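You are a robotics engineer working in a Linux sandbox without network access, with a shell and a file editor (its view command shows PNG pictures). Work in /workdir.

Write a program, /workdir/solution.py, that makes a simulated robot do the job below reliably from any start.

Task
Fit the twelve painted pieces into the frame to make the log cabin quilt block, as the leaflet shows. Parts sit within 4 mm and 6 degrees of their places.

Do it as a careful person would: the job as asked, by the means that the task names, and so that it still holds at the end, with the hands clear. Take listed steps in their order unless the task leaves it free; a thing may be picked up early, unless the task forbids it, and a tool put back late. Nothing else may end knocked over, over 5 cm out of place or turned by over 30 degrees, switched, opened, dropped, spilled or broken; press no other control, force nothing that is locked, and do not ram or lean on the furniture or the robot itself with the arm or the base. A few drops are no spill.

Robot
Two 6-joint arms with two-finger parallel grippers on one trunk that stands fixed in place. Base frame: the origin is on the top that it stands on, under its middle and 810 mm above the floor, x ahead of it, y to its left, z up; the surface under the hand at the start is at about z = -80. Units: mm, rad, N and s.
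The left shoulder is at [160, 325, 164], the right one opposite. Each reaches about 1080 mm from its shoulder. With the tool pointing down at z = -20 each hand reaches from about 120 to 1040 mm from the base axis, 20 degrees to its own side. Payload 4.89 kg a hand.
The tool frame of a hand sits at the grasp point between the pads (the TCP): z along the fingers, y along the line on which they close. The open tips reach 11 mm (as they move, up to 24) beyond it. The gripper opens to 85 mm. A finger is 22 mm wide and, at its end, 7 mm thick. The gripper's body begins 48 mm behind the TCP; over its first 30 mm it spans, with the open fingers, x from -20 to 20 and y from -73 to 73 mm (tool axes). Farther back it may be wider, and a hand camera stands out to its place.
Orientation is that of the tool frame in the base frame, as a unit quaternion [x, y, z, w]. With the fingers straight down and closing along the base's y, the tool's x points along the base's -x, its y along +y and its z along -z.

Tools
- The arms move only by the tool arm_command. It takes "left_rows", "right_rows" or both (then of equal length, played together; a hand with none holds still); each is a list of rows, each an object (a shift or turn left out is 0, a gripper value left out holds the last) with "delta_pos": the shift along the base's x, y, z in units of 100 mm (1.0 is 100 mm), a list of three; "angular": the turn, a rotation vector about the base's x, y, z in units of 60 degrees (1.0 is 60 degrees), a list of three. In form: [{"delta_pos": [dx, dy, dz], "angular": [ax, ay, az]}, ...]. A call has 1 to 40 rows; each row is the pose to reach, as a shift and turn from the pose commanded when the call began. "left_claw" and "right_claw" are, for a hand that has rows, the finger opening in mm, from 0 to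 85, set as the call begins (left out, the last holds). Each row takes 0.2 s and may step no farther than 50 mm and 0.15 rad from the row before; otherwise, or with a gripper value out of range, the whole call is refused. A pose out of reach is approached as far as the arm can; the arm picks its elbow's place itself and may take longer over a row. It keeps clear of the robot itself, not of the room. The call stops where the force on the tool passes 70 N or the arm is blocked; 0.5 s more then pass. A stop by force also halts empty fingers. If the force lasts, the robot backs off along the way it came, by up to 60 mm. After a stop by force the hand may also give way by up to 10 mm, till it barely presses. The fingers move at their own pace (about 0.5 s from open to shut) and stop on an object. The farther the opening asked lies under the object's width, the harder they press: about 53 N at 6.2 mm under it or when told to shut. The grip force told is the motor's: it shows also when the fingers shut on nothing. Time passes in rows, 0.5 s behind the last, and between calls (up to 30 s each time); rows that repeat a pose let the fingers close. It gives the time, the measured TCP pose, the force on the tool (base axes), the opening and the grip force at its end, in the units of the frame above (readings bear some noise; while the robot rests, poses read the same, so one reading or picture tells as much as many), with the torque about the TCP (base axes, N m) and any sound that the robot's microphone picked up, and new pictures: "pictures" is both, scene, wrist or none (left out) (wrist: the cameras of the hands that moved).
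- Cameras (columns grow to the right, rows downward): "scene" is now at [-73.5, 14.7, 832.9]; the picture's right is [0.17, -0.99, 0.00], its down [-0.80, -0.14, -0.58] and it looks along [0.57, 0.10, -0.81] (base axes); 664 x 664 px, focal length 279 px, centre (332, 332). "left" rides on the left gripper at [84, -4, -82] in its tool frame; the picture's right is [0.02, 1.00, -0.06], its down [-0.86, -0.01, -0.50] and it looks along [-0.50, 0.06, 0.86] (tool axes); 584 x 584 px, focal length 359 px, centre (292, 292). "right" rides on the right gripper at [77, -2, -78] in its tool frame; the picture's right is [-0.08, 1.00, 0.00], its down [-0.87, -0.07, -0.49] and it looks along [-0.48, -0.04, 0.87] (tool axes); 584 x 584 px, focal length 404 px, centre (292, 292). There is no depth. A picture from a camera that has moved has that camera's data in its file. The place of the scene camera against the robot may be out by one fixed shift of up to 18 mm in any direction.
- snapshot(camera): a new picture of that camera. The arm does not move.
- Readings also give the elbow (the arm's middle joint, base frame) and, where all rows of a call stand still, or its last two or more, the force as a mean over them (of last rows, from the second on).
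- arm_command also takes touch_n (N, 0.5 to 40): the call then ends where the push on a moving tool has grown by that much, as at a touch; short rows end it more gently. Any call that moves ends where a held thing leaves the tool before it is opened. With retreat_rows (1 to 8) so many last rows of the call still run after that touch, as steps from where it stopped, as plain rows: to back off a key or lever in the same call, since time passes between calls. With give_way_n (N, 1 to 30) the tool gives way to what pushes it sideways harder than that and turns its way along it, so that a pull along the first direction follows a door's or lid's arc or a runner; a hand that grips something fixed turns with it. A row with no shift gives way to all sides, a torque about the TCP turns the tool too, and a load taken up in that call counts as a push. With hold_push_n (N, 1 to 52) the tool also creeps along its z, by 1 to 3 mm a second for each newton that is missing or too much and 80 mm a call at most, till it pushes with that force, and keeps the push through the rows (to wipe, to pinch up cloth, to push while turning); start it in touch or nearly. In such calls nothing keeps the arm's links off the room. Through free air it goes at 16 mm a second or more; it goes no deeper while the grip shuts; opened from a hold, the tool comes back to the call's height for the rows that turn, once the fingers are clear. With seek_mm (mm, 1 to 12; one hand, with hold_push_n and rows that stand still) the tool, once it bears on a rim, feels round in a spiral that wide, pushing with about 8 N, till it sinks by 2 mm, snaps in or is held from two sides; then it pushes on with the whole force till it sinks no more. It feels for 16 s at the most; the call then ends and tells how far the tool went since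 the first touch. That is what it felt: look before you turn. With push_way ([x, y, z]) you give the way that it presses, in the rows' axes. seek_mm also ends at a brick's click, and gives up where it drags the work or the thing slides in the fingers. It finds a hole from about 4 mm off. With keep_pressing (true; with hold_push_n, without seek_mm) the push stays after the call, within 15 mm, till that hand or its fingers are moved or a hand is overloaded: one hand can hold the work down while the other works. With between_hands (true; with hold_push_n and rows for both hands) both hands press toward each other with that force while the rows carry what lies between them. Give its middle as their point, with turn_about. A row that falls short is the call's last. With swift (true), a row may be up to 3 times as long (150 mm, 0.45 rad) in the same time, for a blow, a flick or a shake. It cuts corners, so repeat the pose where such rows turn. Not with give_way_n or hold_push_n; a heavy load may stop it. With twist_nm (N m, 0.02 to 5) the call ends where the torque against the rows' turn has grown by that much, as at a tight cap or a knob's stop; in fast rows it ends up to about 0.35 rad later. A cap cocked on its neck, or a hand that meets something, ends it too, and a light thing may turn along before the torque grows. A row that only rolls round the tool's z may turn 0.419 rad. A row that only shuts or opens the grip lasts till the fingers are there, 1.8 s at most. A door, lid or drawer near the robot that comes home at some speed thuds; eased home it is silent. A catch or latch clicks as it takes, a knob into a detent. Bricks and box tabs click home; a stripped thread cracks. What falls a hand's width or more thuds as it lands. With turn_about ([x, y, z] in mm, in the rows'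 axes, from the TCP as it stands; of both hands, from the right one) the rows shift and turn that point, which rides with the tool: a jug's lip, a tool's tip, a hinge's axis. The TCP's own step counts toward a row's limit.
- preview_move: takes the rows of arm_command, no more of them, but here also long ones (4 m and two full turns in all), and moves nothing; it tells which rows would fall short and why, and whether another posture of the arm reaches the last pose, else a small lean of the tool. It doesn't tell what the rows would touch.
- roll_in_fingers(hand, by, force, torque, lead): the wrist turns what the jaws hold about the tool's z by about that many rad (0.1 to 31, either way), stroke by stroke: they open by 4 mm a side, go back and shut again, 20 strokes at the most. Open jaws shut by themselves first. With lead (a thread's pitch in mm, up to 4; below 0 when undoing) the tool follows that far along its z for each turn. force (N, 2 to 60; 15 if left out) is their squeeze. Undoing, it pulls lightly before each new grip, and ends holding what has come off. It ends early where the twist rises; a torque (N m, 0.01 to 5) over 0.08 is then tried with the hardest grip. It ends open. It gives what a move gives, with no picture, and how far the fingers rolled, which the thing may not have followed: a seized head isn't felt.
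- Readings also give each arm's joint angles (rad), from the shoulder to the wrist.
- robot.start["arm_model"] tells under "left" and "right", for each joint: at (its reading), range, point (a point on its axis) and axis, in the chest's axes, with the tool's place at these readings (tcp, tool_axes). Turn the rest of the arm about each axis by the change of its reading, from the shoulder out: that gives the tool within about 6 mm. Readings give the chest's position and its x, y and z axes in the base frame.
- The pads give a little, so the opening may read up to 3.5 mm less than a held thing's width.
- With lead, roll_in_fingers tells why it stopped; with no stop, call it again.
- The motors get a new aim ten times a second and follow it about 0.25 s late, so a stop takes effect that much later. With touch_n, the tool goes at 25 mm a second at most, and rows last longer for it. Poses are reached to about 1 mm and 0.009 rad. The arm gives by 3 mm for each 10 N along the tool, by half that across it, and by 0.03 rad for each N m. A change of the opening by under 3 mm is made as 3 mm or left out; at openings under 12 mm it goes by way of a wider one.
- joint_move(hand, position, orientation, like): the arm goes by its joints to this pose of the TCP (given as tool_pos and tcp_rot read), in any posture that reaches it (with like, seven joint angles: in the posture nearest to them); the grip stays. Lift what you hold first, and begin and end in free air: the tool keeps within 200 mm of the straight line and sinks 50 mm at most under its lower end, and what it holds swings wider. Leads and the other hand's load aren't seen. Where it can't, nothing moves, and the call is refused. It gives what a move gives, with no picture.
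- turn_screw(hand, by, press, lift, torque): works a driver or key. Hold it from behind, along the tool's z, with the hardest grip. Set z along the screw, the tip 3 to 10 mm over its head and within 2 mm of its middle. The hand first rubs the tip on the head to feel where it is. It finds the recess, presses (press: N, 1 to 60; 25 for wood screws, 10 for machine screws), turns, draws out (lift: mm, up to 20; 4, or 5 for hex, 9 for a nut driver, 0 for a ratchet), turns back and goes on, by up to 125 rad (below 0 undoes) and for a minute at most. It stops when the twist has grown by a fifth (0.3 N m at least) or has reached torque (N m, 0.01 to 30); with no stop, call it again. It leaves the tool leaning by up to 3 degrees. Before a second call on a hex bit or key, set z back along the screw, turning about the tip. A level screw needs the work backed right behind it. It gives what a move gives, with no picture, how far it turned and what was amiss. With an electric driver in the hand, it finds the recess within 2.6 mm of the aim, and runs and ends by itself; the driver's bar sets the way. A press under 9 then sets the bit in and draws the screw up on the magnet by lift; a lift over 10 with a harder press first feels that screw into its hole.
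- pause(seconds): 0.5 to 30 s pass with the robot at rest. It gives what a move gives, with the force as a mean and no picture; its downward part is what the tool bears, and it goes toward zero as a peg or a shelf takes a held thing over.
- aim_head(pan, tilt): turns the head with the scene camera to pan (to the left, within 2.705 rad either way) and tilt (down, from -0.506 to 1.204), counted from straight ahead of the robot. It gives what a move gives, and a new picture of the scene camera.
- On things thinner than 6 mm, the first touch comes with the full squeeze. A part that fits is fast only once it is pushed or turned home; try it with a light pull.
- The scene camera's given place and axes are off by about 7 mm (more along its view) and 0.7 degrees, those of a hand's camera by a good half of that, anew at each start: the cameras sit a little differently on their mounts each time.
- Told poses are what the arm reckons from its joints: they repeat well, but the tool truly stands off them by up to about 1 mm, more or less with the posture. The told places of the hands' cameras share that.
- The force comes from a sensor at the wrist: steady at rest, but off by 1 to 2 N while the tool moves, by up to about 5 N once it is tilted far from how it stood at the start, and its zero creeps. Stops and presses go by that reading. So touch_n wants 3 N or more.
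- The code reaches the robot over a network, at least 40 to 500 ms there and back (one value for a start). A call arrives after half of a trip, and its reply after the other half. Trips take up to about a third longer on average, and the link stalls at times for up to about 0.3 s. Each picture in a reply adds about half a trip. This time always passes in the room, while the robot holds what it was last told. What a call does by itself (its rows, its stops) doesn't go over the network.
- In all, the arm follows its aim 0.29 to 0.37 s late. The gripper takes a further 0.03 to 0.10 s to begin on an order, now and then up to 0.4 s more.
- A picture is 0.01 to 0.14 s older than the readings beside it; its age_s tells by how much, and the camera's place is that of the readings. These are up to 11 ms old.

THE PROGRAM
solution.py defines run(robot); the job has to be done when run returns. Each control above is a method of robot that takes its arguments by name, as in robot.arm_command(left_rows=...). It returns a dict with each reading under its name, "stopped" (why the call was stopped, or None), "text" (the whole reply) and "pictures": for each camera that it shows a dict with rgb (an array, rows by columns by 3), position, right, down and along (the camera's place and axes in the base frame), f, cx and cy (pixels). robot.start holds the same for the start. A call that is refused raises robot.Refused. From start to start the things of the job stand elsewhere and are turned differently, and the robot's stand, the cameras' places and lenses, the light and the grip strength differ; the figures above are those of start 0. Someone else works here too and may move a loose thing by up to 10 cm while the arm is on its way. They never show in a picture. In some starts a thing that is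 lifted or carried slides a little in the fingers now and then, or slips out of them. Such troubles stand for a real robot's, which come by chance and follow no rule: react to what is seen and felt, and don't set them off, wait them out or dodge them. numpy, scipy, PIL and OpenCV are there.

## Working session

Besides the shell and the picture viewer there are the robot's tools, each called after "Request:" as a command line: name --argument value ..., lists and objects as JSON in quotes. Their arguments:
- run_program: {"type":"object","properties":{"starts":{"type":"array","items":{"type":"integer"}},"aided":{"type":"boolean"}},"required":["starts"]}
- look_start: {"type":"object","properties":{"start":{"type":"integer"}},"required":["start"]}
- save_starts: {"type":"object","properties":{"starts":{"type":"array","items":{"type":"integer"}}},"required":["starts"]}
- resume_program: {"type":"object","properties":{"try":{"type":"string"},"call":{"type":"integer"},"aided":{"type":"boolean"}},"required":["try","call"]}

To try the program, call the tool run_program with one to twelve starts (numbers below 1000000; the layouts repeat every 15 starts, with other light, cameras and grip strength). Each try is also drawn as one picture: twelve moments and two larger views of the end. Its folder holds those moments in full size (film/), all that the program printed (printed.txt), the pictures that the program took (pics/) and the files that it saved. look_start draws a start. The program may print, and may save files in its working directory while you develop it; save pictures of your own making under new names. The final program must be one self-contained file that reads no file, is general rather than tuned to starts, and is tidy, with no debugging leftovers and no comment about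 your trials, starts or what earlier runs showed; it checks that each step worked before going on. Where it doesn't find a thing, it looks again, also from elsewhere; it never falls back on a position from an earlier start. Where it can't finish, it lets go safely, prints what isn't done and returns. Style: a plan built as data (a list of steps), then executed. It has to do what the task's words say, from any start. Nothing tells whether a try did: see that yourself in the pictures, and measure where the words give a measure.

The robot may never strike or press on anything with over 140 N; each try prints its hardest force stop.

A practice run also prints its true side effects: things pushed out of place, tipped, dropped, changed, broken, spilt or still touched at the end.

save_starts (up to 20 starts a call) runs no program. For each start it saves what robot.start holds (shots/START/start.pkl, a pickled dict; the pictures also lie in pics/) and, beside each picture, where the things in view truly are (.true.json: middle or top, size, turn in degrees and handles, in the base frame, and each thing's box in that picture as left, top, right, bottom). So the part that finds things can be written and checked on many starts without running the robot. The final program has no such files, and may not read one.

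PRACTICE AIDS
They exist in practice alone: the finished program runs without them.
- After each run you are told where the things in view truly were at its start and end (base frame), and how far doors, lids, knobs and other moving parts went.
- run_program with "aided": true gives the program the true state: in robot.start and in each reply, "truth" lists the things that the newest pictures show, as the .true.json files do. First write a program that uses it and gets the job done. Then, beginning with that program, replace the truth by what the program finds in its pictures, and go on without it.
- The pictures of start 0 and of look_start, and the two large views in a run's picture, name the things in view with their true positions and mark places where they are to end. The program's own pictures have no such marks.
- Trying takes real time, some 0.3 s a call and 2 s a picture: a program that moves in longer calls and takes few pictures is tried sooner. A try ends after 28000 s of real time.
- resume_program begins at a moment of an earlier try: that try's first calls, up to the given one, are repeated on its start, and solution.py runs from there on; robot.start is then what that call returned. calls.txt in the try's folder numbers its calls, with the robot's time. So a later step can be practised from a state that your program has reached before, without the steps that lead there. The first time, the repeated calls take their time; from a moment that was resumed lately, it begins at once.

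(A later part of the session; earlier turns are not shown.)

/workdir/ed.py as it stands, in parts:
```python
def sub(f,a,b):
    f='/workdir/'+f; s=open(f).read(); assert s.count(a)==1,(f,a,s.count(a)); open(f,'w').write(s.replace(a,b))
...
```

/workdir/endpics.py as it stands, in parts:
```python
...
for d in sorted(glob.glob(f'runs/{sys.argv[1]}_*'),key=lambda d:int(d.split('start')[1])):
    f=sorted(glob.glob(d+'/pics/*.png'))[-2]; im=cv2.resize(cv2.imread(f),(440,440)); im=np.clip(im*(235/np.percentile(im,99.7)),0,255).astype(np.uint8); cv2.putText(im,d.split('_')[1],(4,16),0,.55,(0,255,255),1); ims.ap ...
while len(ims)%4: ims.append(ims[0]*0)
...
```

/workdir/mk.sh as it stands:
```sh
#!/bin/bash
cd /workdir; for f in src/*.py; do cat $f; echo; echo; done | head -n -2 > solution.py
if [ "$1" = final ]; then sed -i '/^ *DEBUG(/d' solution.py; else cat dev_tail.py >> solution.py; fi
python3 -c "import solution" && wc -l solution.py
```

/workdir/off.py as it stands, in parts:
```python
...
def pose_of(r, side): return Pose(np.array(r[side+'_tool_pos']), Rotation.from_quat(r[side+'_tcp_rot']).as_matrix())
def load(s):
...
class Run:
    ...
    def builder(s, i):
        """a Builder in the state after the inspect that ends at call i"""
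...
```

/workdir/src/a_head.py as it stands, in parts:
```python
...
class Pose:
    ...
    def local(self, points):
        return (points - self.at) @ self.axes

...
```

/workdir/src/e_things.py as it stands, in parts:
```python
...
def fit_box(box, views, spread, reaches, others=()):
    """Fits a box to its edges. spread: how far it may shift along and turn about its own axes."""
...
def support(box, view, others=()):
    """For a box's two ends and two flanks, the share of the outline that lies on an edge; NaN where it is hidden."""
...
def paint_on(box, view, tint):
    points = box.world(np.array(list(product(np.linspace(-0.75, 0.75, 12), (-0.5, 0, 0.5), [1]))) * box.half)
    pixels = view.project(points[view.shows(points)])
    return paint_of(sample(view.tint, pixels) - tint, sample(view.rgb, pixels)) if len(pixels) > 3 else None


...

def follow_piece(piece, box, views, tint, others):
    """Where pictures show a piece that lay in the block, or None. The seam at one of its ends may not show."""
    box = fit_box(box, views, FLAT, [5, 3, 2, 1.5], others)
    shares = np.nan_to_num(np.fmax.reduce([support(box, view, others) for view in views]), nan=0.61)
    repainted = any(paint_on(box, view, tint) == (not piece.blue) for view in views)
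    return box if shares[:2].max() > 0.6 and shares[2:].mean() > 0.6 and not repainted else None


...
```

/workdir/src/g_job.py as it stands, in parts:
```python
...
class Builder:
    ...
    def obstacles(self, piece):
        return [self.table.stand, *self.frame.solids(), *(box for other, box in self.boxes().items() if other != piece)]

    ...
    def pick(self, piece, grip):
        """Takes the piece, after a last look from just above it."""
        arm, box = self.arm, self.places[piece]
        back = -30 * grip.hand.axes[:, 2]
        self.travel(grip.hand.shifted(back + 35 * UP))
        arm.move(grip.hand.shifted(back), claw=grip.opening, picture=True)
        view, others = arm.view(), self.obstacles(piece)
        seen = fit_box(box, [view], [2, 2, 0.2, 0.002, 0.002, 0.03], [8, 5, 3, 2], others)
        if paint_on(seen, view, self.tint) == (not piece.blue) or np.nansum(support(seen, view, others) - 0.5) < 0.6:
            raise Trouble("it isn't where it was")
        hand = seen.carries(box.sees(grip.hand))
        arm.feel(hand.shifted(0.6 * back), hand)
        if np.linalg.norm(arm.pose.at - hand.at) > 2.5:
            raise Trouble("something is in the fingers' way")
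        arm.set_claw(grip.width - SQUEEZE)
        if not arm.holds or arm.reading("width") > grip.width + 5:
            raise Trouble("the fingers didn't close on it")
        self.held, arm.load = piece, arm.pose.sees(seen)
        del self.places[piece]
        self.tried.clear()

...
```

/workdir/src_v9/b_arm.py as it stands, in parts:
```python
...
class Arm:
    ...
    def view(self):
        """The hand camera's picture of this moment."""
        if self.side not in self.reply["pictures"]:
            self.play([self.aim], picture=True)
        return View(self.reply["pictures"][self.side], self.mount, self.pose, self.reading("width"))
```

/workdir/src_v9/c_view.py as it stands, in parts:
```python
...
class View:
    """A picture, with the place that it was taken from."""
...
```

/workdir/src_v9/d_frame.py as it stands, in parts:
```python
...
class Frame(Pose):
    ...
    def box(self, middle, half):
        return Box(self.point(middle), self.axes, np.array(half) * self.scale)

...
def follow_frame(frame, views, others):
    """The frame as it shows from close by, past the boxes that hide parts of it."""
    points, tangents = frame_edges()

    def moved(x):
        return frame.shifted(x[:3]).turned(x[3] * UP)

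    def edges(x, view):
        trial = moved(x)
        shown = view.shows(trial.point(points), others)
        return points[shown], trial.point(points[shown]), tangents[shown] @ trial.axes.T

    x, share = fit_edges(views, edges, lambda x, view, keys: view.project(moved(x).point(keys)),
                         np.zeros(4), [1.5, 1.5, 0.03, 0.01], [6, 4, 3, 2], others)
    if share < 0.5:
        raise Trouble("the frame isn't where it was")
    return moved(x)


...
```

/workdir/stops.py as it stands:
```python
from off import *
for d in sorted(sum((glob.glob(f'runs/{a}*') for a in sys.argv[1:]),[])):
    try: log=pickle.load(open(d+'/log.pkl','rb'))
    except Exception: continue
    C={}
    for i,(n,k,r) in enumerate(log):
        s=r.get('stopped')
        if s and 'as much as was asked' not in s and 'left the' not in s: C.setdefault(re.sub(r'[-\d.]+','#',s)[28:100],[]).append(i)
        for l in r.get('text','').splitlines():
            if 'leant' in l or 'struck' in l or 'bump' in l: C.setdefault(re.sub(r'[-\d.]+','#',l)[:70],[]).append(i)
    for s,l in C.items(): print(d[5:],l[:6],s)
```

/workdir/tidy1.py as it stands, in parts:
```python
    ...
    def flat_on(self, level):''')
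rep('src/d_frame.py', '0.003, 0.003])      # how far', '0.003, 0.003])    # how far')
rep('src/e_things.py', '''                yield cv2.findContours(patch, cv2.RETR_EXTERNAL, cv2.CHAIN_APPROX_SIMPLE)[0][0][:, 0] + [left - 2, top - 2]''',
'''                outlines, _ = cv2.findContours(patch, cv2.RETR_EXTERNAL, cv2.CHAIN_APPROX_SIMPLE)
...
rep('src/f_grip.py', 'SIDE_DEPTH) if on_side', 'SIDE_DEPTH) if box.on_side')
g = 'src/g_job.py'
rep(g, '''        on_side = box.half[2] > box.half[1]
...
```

View /workdir/v/a.png

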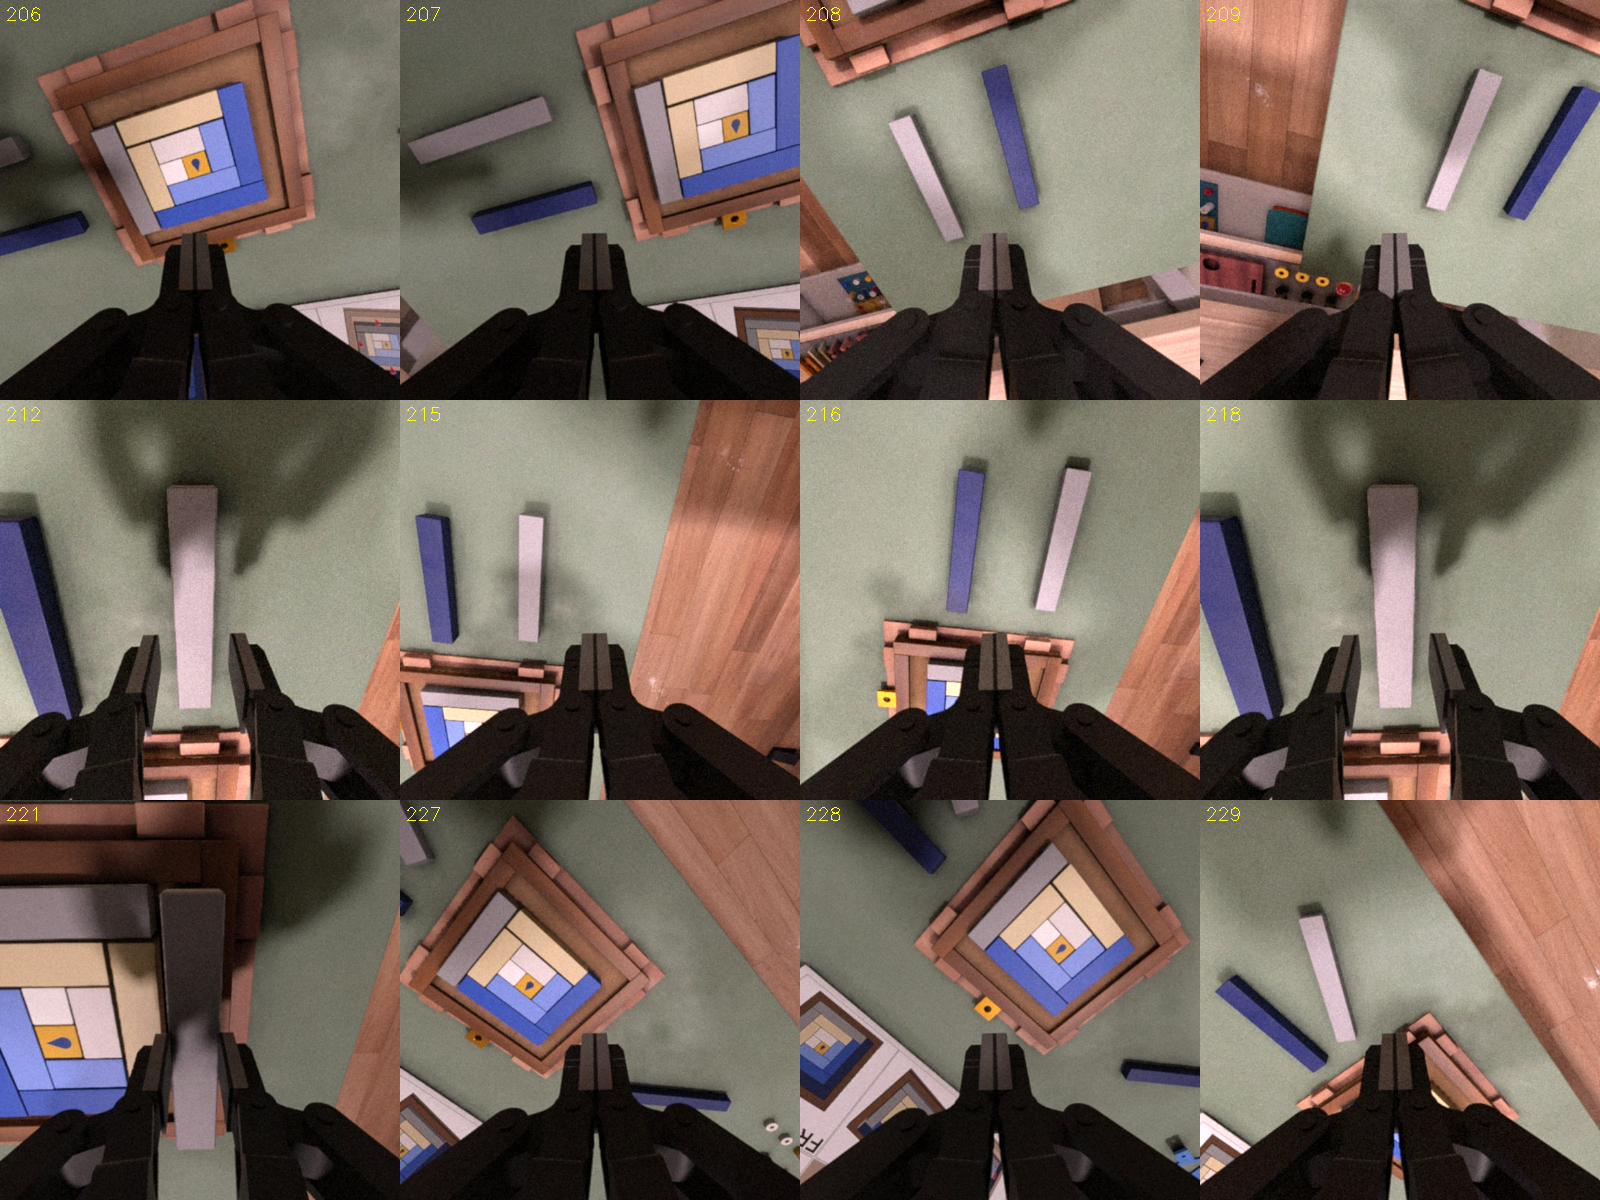

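```bash
cd /workdir && python3 - <<'E'
from ed import *
sub('src/g_job.py','''        if paint_on(seen, view, self.tint) == (not piece.blue) or''','''        DEBUG('last look', paint_on(seen, view, self.tint), support(seen, view, others), box.local(seen.at), view.grain)
        if paint_on(seen, view, self.tint) == (not piece.blue) or''')
sub('src/d_frame.py','''    if share < 0.5:
''','''    DEBUG('  frame share', len(views), float(share))
    if share < 0.5:
''')
E
./mk.sh
```

```text
1737 solution.py
```

Request:
run_program --starts '[20011,20007]' --aided true

```text
start 20011: the program ran to its end; ended at 774 s after 249 calls; force stops 0; side effects: none; picture: runs/034_start20011/film.png
truly, at the start (base frame, mm): painted square middle [502.0, 268.0, -70.0], turned -83.0 degrees; painted strip middle [692.0, 238.0, -70.0], turned 120.0 degrees; painted strip middle [1071.0, 528.0, -70.0], turned 45.0 degrees; painted strip middle [603.0, 183.0, -70.0], turned -119.0 degrees; painted strip middle [865.0, 582.0, -70.0], turned 92.0 degrees; painted strip middle [608.0, 553.0, -70.0], turned 63.0 degrees; painted strip middle [514.0, 450.0, -70.0], turned -13.0 degrees; painted strip middle [1003.0, 557.0, -70.0], turned -156.0 degrees; painted strip middle [832.0, 755.0, -70.0], turned 37.0 degrees; painted strip middle [533.0, 372.0, -70.0], turned -139.0 degrees; painted strip middle [607.0, 311.0, -70.0], turned -140.0 degrees; painted strip middle [967.0, 667.0, -70.0], turned 77.0 degrees; block frame middle [757.0, 466.0, -61.0], turned -139.0 degrees
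truly, at the end (base frame, mm): painted square middle [731.0, 460.0, -57.0], turned -49.0 degrees; painted strip middle [724.0, 485.0, -57.0], turned -139.0 degrees; painted strip middle [758.0, 499.0, -57.0], turned 131.0 degrees; painted strip middle [763.0, 458.0, -57.0], turned -139.0 degrees; painted strip middle [712.0, 445.0, -57.0], turned 131.0 degrees; painted strip middle [708.0, 503.0, -57.0], turned 41.0 degrees; painted strip middle [775.0, 515.0, -57.0], turned -49.0 degrees; painted strip middle [778.0, 440.0, -57.0], turned -139.0 degrees; painted strip middle [694.0, 429.0, -57.0], turned -49.0 degrees; painted strip middle [692.0, 521.0, -57.0], turned -139.0 degrees; painted strip middle [792.0, 531.0, -57.0], turned -49.0 degrees; painted strip middle [794.0, 422.0, -57.0], turned 41.0 degrees; block frame middle [757.0, 466.0, -61.0], turned -139.0 degrees; block leaflet middle [991.0, 223.0, 61.0], turned -146.0 degrees
[90] Fitting the short cream strip: it isn't where it was.
[178] Fitting the long grey strip: it isn't where it was.
[248] The block is complete.

start 20007: the program ran to its end; ended at 809 s after 302 calls; force stops 0; side effects: none; picture: runs/034_start20007/film.png
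truly, at the start (base frame, mm): painted square middle [589.0, -407.0, -63.0], turned -25.0 degrees; painted strip middle [516.0, -485.0, -63.0], turned 178.0 degrees; painted strip middle [862.0, -182.0, -63.0], turned -170.0 degrees; painted strip middle [618.0, -304.0, -61.0], turned 92.0 degrees; painted strip middle [787.0, -184.0, -63.0], turned 70.0 degrees; painted strip middle [1050.0, -478.0, -63.0], turned -80.0 degrees; painted strip middle [541.0, -204.0, -63.0], turned -172.0 degrees; painted strip middle [945.0, -497.0, -63.0], turned -153.0 degrees; painted strip middle [933.0, -265.0, -63.0], turned -110.0 degrees; painted strip middle [509.0, -271.0, -63.0], turned 174.0 degrees; painted strip middle [399.0, -382.0, -63.0], turned 125.0 degrees; painted strip middle [1073.0, -266.0, -63.0], turned 166.0 degrees; block leaflet middle [637.0, -650.0, 53.0], turned 177.0 degrees
truly, at the end (base frame, mm): painted square middle [723.0, -342.0, -50.0], turned -4.0 degrees; painted strip middle [736.0, -318.0, -50.0], turned 176.0 degrees; painted strip middle [772.0, -333.0, -50.0], turned -94.0 degrees; painted strip middle [745.0, -368.0, -50.0], turned -4.0 degrees; painted strip middle [698.0, -340.0, -50.0], turned 86.0 degrees; painted strip middle [738.0, -294.0, -50.0], turned 176.0 degrees; painted strip middle [796.0, -334.0, -50.0], turned 86.0 degrees; painted strip middle [743.0, -392.0, -50.0], turned 176.0 degrees; painted strip middle [673.0, -338.0, -50.0], turned -94.0 degrees; painted strip middle [739.0, -268.0, -50.0], turned 176.0 degrees; painted strip middle [821.0, -335.0, -50.0], turned 86.0 degrees; painted strip middle [742.0, -417.0, -50.0], turned 176.0 degrees; block frame middle [746.0, -357.0, -54.0], turned 176.0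 degrees; block leaflet middle [637.0, -650.0, 53.0], turned 177.0 degrees
[54] Fitting the short light blue strip: it slipped out of the fingers.
[73] Fitting the short light blue strip: it slipped out of the fingers.
[106] Fitting the long light blue strip: it slipped out of the fingers.
[225] Fitting the short navy strip: it slipped out of the fingers.
[245] Fitting the short navy strip: it slipped out of the fingers.
[279] Fitting the long navy strip: it slipped out of the fingers.
[301] The block is complete.
```

```bash
cd /workdir && grep "last look\|share 1\|\*\*" runs/034_start20011/debug.txt | cut -c1-130; grep "share 2" runs/034_start20011/debug.txt | awk '{print $5}' | xargs; grep "edge\|RESULT" runs/034_start20007/debug.txt | xargs; grep "edge" runs/034_start20011/debug.txt | xargs; python3 stops.py 034; python3 t79.py 034; cat > t82.py <<'E'
from off import *
import json
out=[]
for d in sorted(glob.glob('runs/02[1678]*')+glob.glob('runs/03*')):
    fs=[f for f in sorted(glob.glob(d+'/pics/*.png')) if 'scene' not in f][20:60:8]
    g=[]
    for f in fs:
        J=json.load(open(f[:-3]+'json')); J['rgb']=cv2.imread(f)[...,::-1]; g.append(View(J).grain)
    if g: out.append((round(float(np.median(g)),2),d[5:].replace('_start',':')))
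print(*sorted(out))
E
python3 t82.py
```

```text
[22] last look False [0.93 1.   0.99 1.  ] [0.35 0.03 0.01] 2.8024678
[25]   frame share 1 0.89
[37] last look False [1.   0.81 1.   0.48] [-0.15 -0.08  0.02] 2.78857
[40]   frame share 1 0.752
[51] last look True [0.99 1.   1.   1.  ] [ 0.29 -0.11  0.  ] 2.3787177
[61] last look True [1.   1.   0.99 0.98] [ 0.1  -0.28  0.01] 2.4328692
[64]   frame share 1 0.893
[76] last look True [0.9  1.   1.   0.99] [-0.05  0.1   0.02] 2.5039034
[79]   frame share 1 0.794
[90] last look None [0.  0.  0.1 0. ] [ 0.    0.47 -0.  ] 2.321279
[90] ** Fitting the short cream strip: it isn't where it was.
[96] last look False [1.   1.   0.92 0.77] [0.09 0.41 0.02] 2.2799737
[99]   frame share 1 0.869
[110] last look None [0.97 1.   0.75 0.97] [ 0.12 -0.17  0.03] 3.0219483
[113]   frame share 1 0.728
[124] last look True [1.   0.82 0.98 0.95] [0.09 0.08 0.04] 2.91462
[128]   frame share 1 0.864
[139] last look True [0.99 1.   1.   0.99] [ 0.55 -0.1   0.02] 2.4364808
[149] last look True [0.95 1.   1.   1.  ] [-0.07 -0.15  0.  ] 2.4354053
[152]   frame share 1 0.813
[163] last look False [0.88 1.   0.8  0.97] [0.05 0.17 0.01] 2.2717361
[167]   frame share 1 0.759
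[178] last look False [0.96 0.02 0.85 0.7 ] [-0.87  0.06  0.  ] 2.8788102
[178] ** Fitting the long grey strip: it isn't where it was.
[184] last look False [0.96 0.02 0.87 0.8 ] [-0.96 -0.2   0.  ] 2.947051
[187]   frame share 1 0.625
[208] last look True [0.91 0.98 0.81 0.94] [-0.08  0.19  0.04] 2.6077948
[211]   frame share 1 1.0
[222] last look True [0.53 1.   0.96 0.97] [0.07 0.47 0.02] 2.3430667
[232] last look True [1.   1.   0.88 0.93] [-0.12 -0.2   0.02] 2.2767272
[235]   frame share 1 0.72
[248] ** The block is complete.
[249] ** RESULT 12 mm [0.6 0.5 0.8 0.9 1.1 0.4 0.9 1.3 1.2 0.8 1.5 0.9] deg 0.3 tilts [0] cpu 77 t 773.2
0.909 0.886 0.809 0.87 0.907 0.937 0.874 0.883 0.886 0.907 0.902 0.82 0.795 0.848
[24] edge 272 [24] edge after 272 [38] edge 224 [38] edge after 224 [52] edge 28 [53] edge after 52 [62] edge 122 [62] edge after 122 [72] edge 225 [72] edge after 225 [81] edge 183 [81] edge after 183 [95] edge 167 [95] edge after 167 [105] edge 230 [105] edge after 230 [114] edge 229 [114] edge after 229 [128] edge 36 [128] edge after 36 [143] edge 258 [143] edge after 258 [153] edge 245 [153] edge after 245 [167] edge 73 [167] edge after 73 [181] edge 337 [181] edge after 337 [195] edge 105 [195] edge after 105 [210] edge 142 [210] edge after 142 [224] edge 105 [224] edge after 105 [233] edge 228 [233] edge after 228 [244] edge 197 [244] edge after 197 [253] edge 187 [253] edge after 187 [268] edge 97 [268] edge after 97 [278] edge 207 [278] edge after 207 [287] edge 219 [287] edge after 219 [302] ** RESULT 12 mm [0.7 0.6 0.8 0.8 0.6 0.7 1.4 1.4 1. 1.1 1.5 0.8] deg 0.3 tilts [0, 180] cpu 92 t 808.9
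[24] edge 127 [24] edge after 127 [39] edge 250 [39] edge after 250 [53] edge 238 [53] edge after 238 [63] edge 288 [63] edge after 288 [78] edge 147 [78] edge after 147 [98] edge 142 [98] edge after 142 [112] edge 47 [112] edge after 47 [126] edge 62 [127] edge after 68 [141] edge 304 [141] edge after 304 [151] edge 259 [151] edge after 259 [165] edge 43 [166] edge after 67 [186] edge 133 [186] edge after 133 [210] edge 228 [210] edge after 228 [224] edge 198 [224] edge after 198 [234] edge 141 [234] edge after 141
034_start20007   54 n2 sq 4.0 F 36 off-path   3 height  30 tilt 0->14 in-hand [-21.  -4.]
034_start20007   73 n2 sq 4.0 F 36 off-path   3 height  40 tilt 0->0 in-hand [-1. -5.]
034_start20007  106 n3 sq 4.0 F 36 off-path   0 height  29 tilt 0->0 in-hand [ 6. 30.]
034_start20007  225 n6 sq 4.4 F 36 off-path   3 height  35 tilt 0->90 in-hand [  8. -23.]
034_start20007  245 n6 sq 4.0 F 36 off-path   1 height  41 tilt 180->180 in-hand [-0. 23.]
034_start20007  279 n7 sq 4.4 F 36 off-path   9 height  41 tilt 0->0 in-hand [-42. -34.]
(0.61, '026:67') (0.61, '032:67') (0.74, '026:63') (0.75, '033:20005') (0.79, '028:7011') (0.83, '026:68') (0.83, '028:6005') (0.84, '026:56') (0.9, '026:62') (0.9, '032:62') (0.92, '027:78') (0.94, '031:114') (0.95, '026:61') (0.96, '021:51') (0.96, '027:87') (0.98, '021:54') (0.99, '028:10014') (0.99, '028:9008') (1.02, '021:46') (1.03, '026:65') (1.05, '033:20009') (1.06, '028:4008') (1.06, '031:9008') (1.09, '026:60') (1.1, '028:2011') (1.1, '028:3002') (1.13, '028:8002') (1.14, '026:58') (1.17, '021:48') (1.18, '026:64') (1.21, '028:11005') (1.24, '028:5014') (1.27, '031:109') (1.29, '027:81') (1.31, '021:45') (1.31, '027:80') (1.32, '021:49') (1.32, '028:1005') (1.34, '031:116') (1.36, '033:20008') (1.37, '021:52') (1.42, '021:47')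 (1.42, '033:20010') (1.43, '021:50') (1.43, '031:104') (1.44, '027:75') (1.44, '033:20004') (1.52, '027:85') (1.57, '031:103') (1.63, '021:32') (1.65, '032:103') (1.74, '021:53') (1.75, '033:20003') (1.78, '033:20001') (1.84, '033:20006') (1.9, '033:20007') (1.9, '034:20007') (1.91, '031:115') (2.07, '026:57') (2.07, '033:20002') (2.08, '026:59') (2.26, '031:102') (2.29, '028:12011') (2.39, '021:55') (2.47, '033:20000') (2.51, '034:20011') (2.52, '033:20011')
```

```bash
cd /workdir && python3 - <<'E'
from ed import *
sub('src/g_job.py','''        if paint_on(seen, view, self.tint) == (not piece.blue) or np.nansum(support(seen, view, others) - 0.5) < 0.6:
''','''        if not still_there(piece, seen, view, self.tint, others):
''')
sub('src/e_things.py','''def follow_piece(piece, box, views, tint, others):''','''def still_there(piece, box, view, tint, others):
    """Whether a picture from close by shows a piece in this place. One of its ends may be lost in the hand's shade."""
    shares = support(box, view, others)
    shares[:2] = np.fmax(*shares[:2])
    return np.nansum(shares - 0.5) > 0.5 and paint_on(box, view, tint) != (not piece.blue)


def follow_piece(piece, box, views, tint, others):''')
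sub('src/d_frame.py','    if share < 0.5:\n','    if share < 0.35:\n')
E
cat > t83.py <<'E'
"""last looks and inspects of logged runs, optionally with more grain"""
import off
from off import *
import multiprocessing as mp
cv2.setNumThreads(1)
NOISE=float(os.environ.get('NOISE',0))
class NRun(Run):
    def view(s,i):
        r=s.log[i][2]; p=dict(r['pictures'][s.side]); im=cv2.imdecode(p['png'],1); p['rgb']=im
        mk=lambda: View(p,s.mount,pose_of(r,s.side),r[s.side+'_width'])
        v=mk()
        if NOISE>v.grain:
            n=np.random.default_rng(i).normal(size=im.shape)*np.sqrt(im/100+.15); p['rgb']=np.clip(im+5*n,0,255); g=mk().grain
            p['rgb']=np.clip(im+5*n*np.sqrt((NOISE**2-v.grain**2)/(g**2-v.grain**2)),0,255); v=mk()
        return v
def one(d):
    try: R=NRun(d[5:])
    except Exception as e: return d,str(e)
    H=pickle.load(open(d+'/state.pkl','rb'))['history']; side=R.side; stay=[]; moved=[]; bad=[]
    for i in R.pics:
        k=R.log[i][1]
        if not (i>min(H) and 15<k.get(side+'_claw',0)<84): continue
        e=max(p for p in R.pics if p<i)
        try: b=R.builder(e)
        except Trouble as t: bad.append((i,str(t))); continue
        piece=R.piece
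        if piece not in b.places: bad.append((i,'lost')); continue
        box=b.places[piece]; v=R.view(i); others=b.obstacles(piece)
        seen=fit_box(box,[v],[2,2,.2,.002,.002,.03],[8,5,3,2],others)
        err=min([np.linalg.norm(seen.at-t['centre']) for t in R.log[i][2].get('truth') or [] if t['name'].startswith('painted')],default=99)
        s=support(seen,v,others); s[:2]=np.fmax(*s[:2]); sc=round(float(np.nansum(s-.5)),2); ok=bool(still_there(piece,seen,v,b.tint,others))
        (stay if err<3.5 else moved).append((sc,ok,i,round(err)))
    return d[5:],len(stay),'stay',sorted(stay)[:1],[x for x in stay if not x[1]],'moved',moved,bad
if __name__=='__main__':
    with mp.Pool(2) as Pl:
        for o in Pl.imap(one,sorted(sum((glob.glob(f'runs/{a}*') for a in sys.argv[1:]),[]))): print(*o,flush=True)
E
time timeout 570 python3 t83.py 026 031 034
```

```text
026_start56 19 stay [(1.63, True, 228, 1)] [] moved [] []
026_start57 16 stay [(1.57, True, 184, 0)] [] moved [] []
026_start58 13 stay [(1.47, True, 80, 1)] [] moved [] []
026_start59 17 stay [(1.09, True, 46, 3)] [] moved [] []
026_start60 14 stay [(1.26, True, 112, 1)] [] moved [(-1.92, False, 65, 60)] []
026_start61 15 stay [(1.53, True, 37, 0)] [] moved [] []
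026_start62 15 stay [(1.05, True, 150, 1)] [] moved [] []
026_start63 17 stay [(1.61, True, 56, 1)] [] moved [] []
026_start64 14 stay [(1.82, True, 132, 1)] [] moved [] []
026_start65 13 stay [(1.56, True, 166, 1)] [] moved [(-1.89, False, 93, 54)] []
026_start67 15 stay [(1.67, True, 22, 1)] [] moved [] []
026_start68 18 stay [(1.68, True, 227, 1)] [] moved [(-1.5, False, 50, 31), (1.92, True, 65, 99)] []
031_start102 15 stay [(1.39, True, 178, 1)] [] moved [] []
031_start103 28 stay [(1.22, True, 274, 1)] [] moved [(1.95, True, 85, 99), (-1.94, False, 190, 54)] []
031_start104 14 stay [(1.53, True, 37, 1)] [] moved [] []
031_start109 22 stay [(1.43, True, 240, 1)] [] moved [(-2.0, False, 79, 67)] []
031_start114 20 stay [(1.6, True, 202, 1)] [] moved [] []
031_start115 14 stay [(1.82, True, 198, 1)] [] moved [] []
031_start116 22 stay [(1.69, True, 242, 1)] [] moved [(1.8, True, 78, 99)] []
031_start9008 15 stay [(1.71, True, 192, 1)] [] moved [(-1.19, False, 156, 53)] []
034_start20007 23 stay [(1.77, True, 208, 0)] [] moved [] []
034_start20011 16 stay [(1.47, True, 37, 0)] [] moved [(-1.9, False, 90, 81)] []
real	5m53.020s
user	11m27.161s
sys	0m4.457s
```

```bash
cd /workdir && python3 - <<'E'
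from off import *
for d,i in (('026_start68',65),('031_start103',85),('031_start116',78)):
    R=Run(d); r=R.log[i+2][2]; print(d,i,'grip width',r[R.side+'_width'],'force',r[R.side+'_finger_force'])
E
time NOISE=3.2 timeout 570 python3 t83.py 034 031_start102 031_start104 031_start115 026_start57 026_start59 026_start64 032
```

```text
026_start68 65 grip width 23.0 force 24.2
031_start103 85 grip width 22.7 force 17.6
031_start116 78 grip width 24.1 force 41.5
026_start57 16 stay [(1.55, True, 184, 0)] [] moved [] []
026_start59 17 stay [(1.05, True, 46, 3)] [] moved [] []
026_start64 14 stay [(1.79, True, 132, 1)] [] moved [] []
031_start102 15 stay [(1.4, True, 178, 1)] [] moved [] []
031_start104 14 stay [(1.42, True, 37, 1)] [] moved [] []
031_start115 14 stay [(1.48, True, 145, 0)] [] moved [] []
032_start103 13 stay [(1.17, True, 22, 1)] [] moved [] []
032_start62 15 stay [(0.63, True, 207, 1)] [] moved [] []
032_start67 15 stay [(1.28, True, 153, 0)] [] moved [(-1.6, False, 133, 80)] []
034_start20007 23 stay [(1.57, True, 208, 0)] [] moved [] []
034_start20011 16 stay [(1.46, True, 37, 0)] [] moved [(-2.0, False, 90, 81)] []
real	3m1.860s
user	5m57.347s
sys	0m2.642s
```

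```bash
cd /workdir && ./mk.sh final && cp solution.py final_3.py && cp -r src src_v10 && md5sum solution.py; grep -n -i "debug\|truth\|open(\|pickle" solution.py; awk 'length>120{print FILENAME": "FNR": "length}' solution.py; diff final_2.py solution.py
```

```text
1649 solution.py
126270f2c40cee10d8735106c39a0c3f  solution.py
10c10
< from itertools import islice, product
---
> from itertools import islice, product, takewhile
689c689
<     if share < 0.5:
---
>     if share < 0.35:
760a761,764
>     def inward(self, point):
>         """The direction away from the nearest edge."""
>         return -self.edges[(self.edges @ [*point[:2], 1]).argmax()] * [1, 1, 0]
> 
1017a1022,1028
> def still_there(piece, box, view, tint, others):
>     """Whether a picture from close by shows a piece in this place. One of its ends may be lost in the hand's shade."""
>     shares = support(box, view, others)
>     shares[:2] = np.fmax(*shares[:2])
>     return np.nansum(shares - 0.5) > 0.5 and paint_on(box, view, tint) != (not piece.blue)
> 
> 
1137a1149
> BRINK = 70.0        # a piece that is dropped this near the table's edge may roll off
1335c1347
<         if paint_on(seen, view, self.tint) == (not piece.blue) or np.nansum(support(seen, view, others) - 0.5) < 0.6:
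---
>         if not still_there(piece, seen, view, self.tint, others):
1347a1360,1369
>     def leave_edge(self, outline, obstacles):
>         """Draws a piece that was taken near the table's edge inward, as far as there is room, before it is lifted."""
>         arm = self.arm
>         middle, skimming = arm.aim.world(arm.load.at), arm.aim.shifted(2 * UP)
>         hands = [skimming.shifted(by * self.table.inward(middle))
>                  for by in np.arange(6, BRINK - self.table.from_edge(middle), 3)]
>         hands = list(takewhile(lambda hand: min(clearance(hand.world(outline), obstacles), arm.room(hand)) > 5, hands))
>         if hands:
>             arm.move(skimming, hands[-1], step=10)
> 
1350a1373,1374
>         outline = np.vstack([arm.load.footprint(), gripper_outline(arm.reading("width")).reshape(-1, 3)])
>         self.leave_edge(outline, obstacles)
1353d1376
<         outline = np.vstack([arm.load.footprint(), gripper_outline(arm.reading("width")).reshape(-1, 3)])
```

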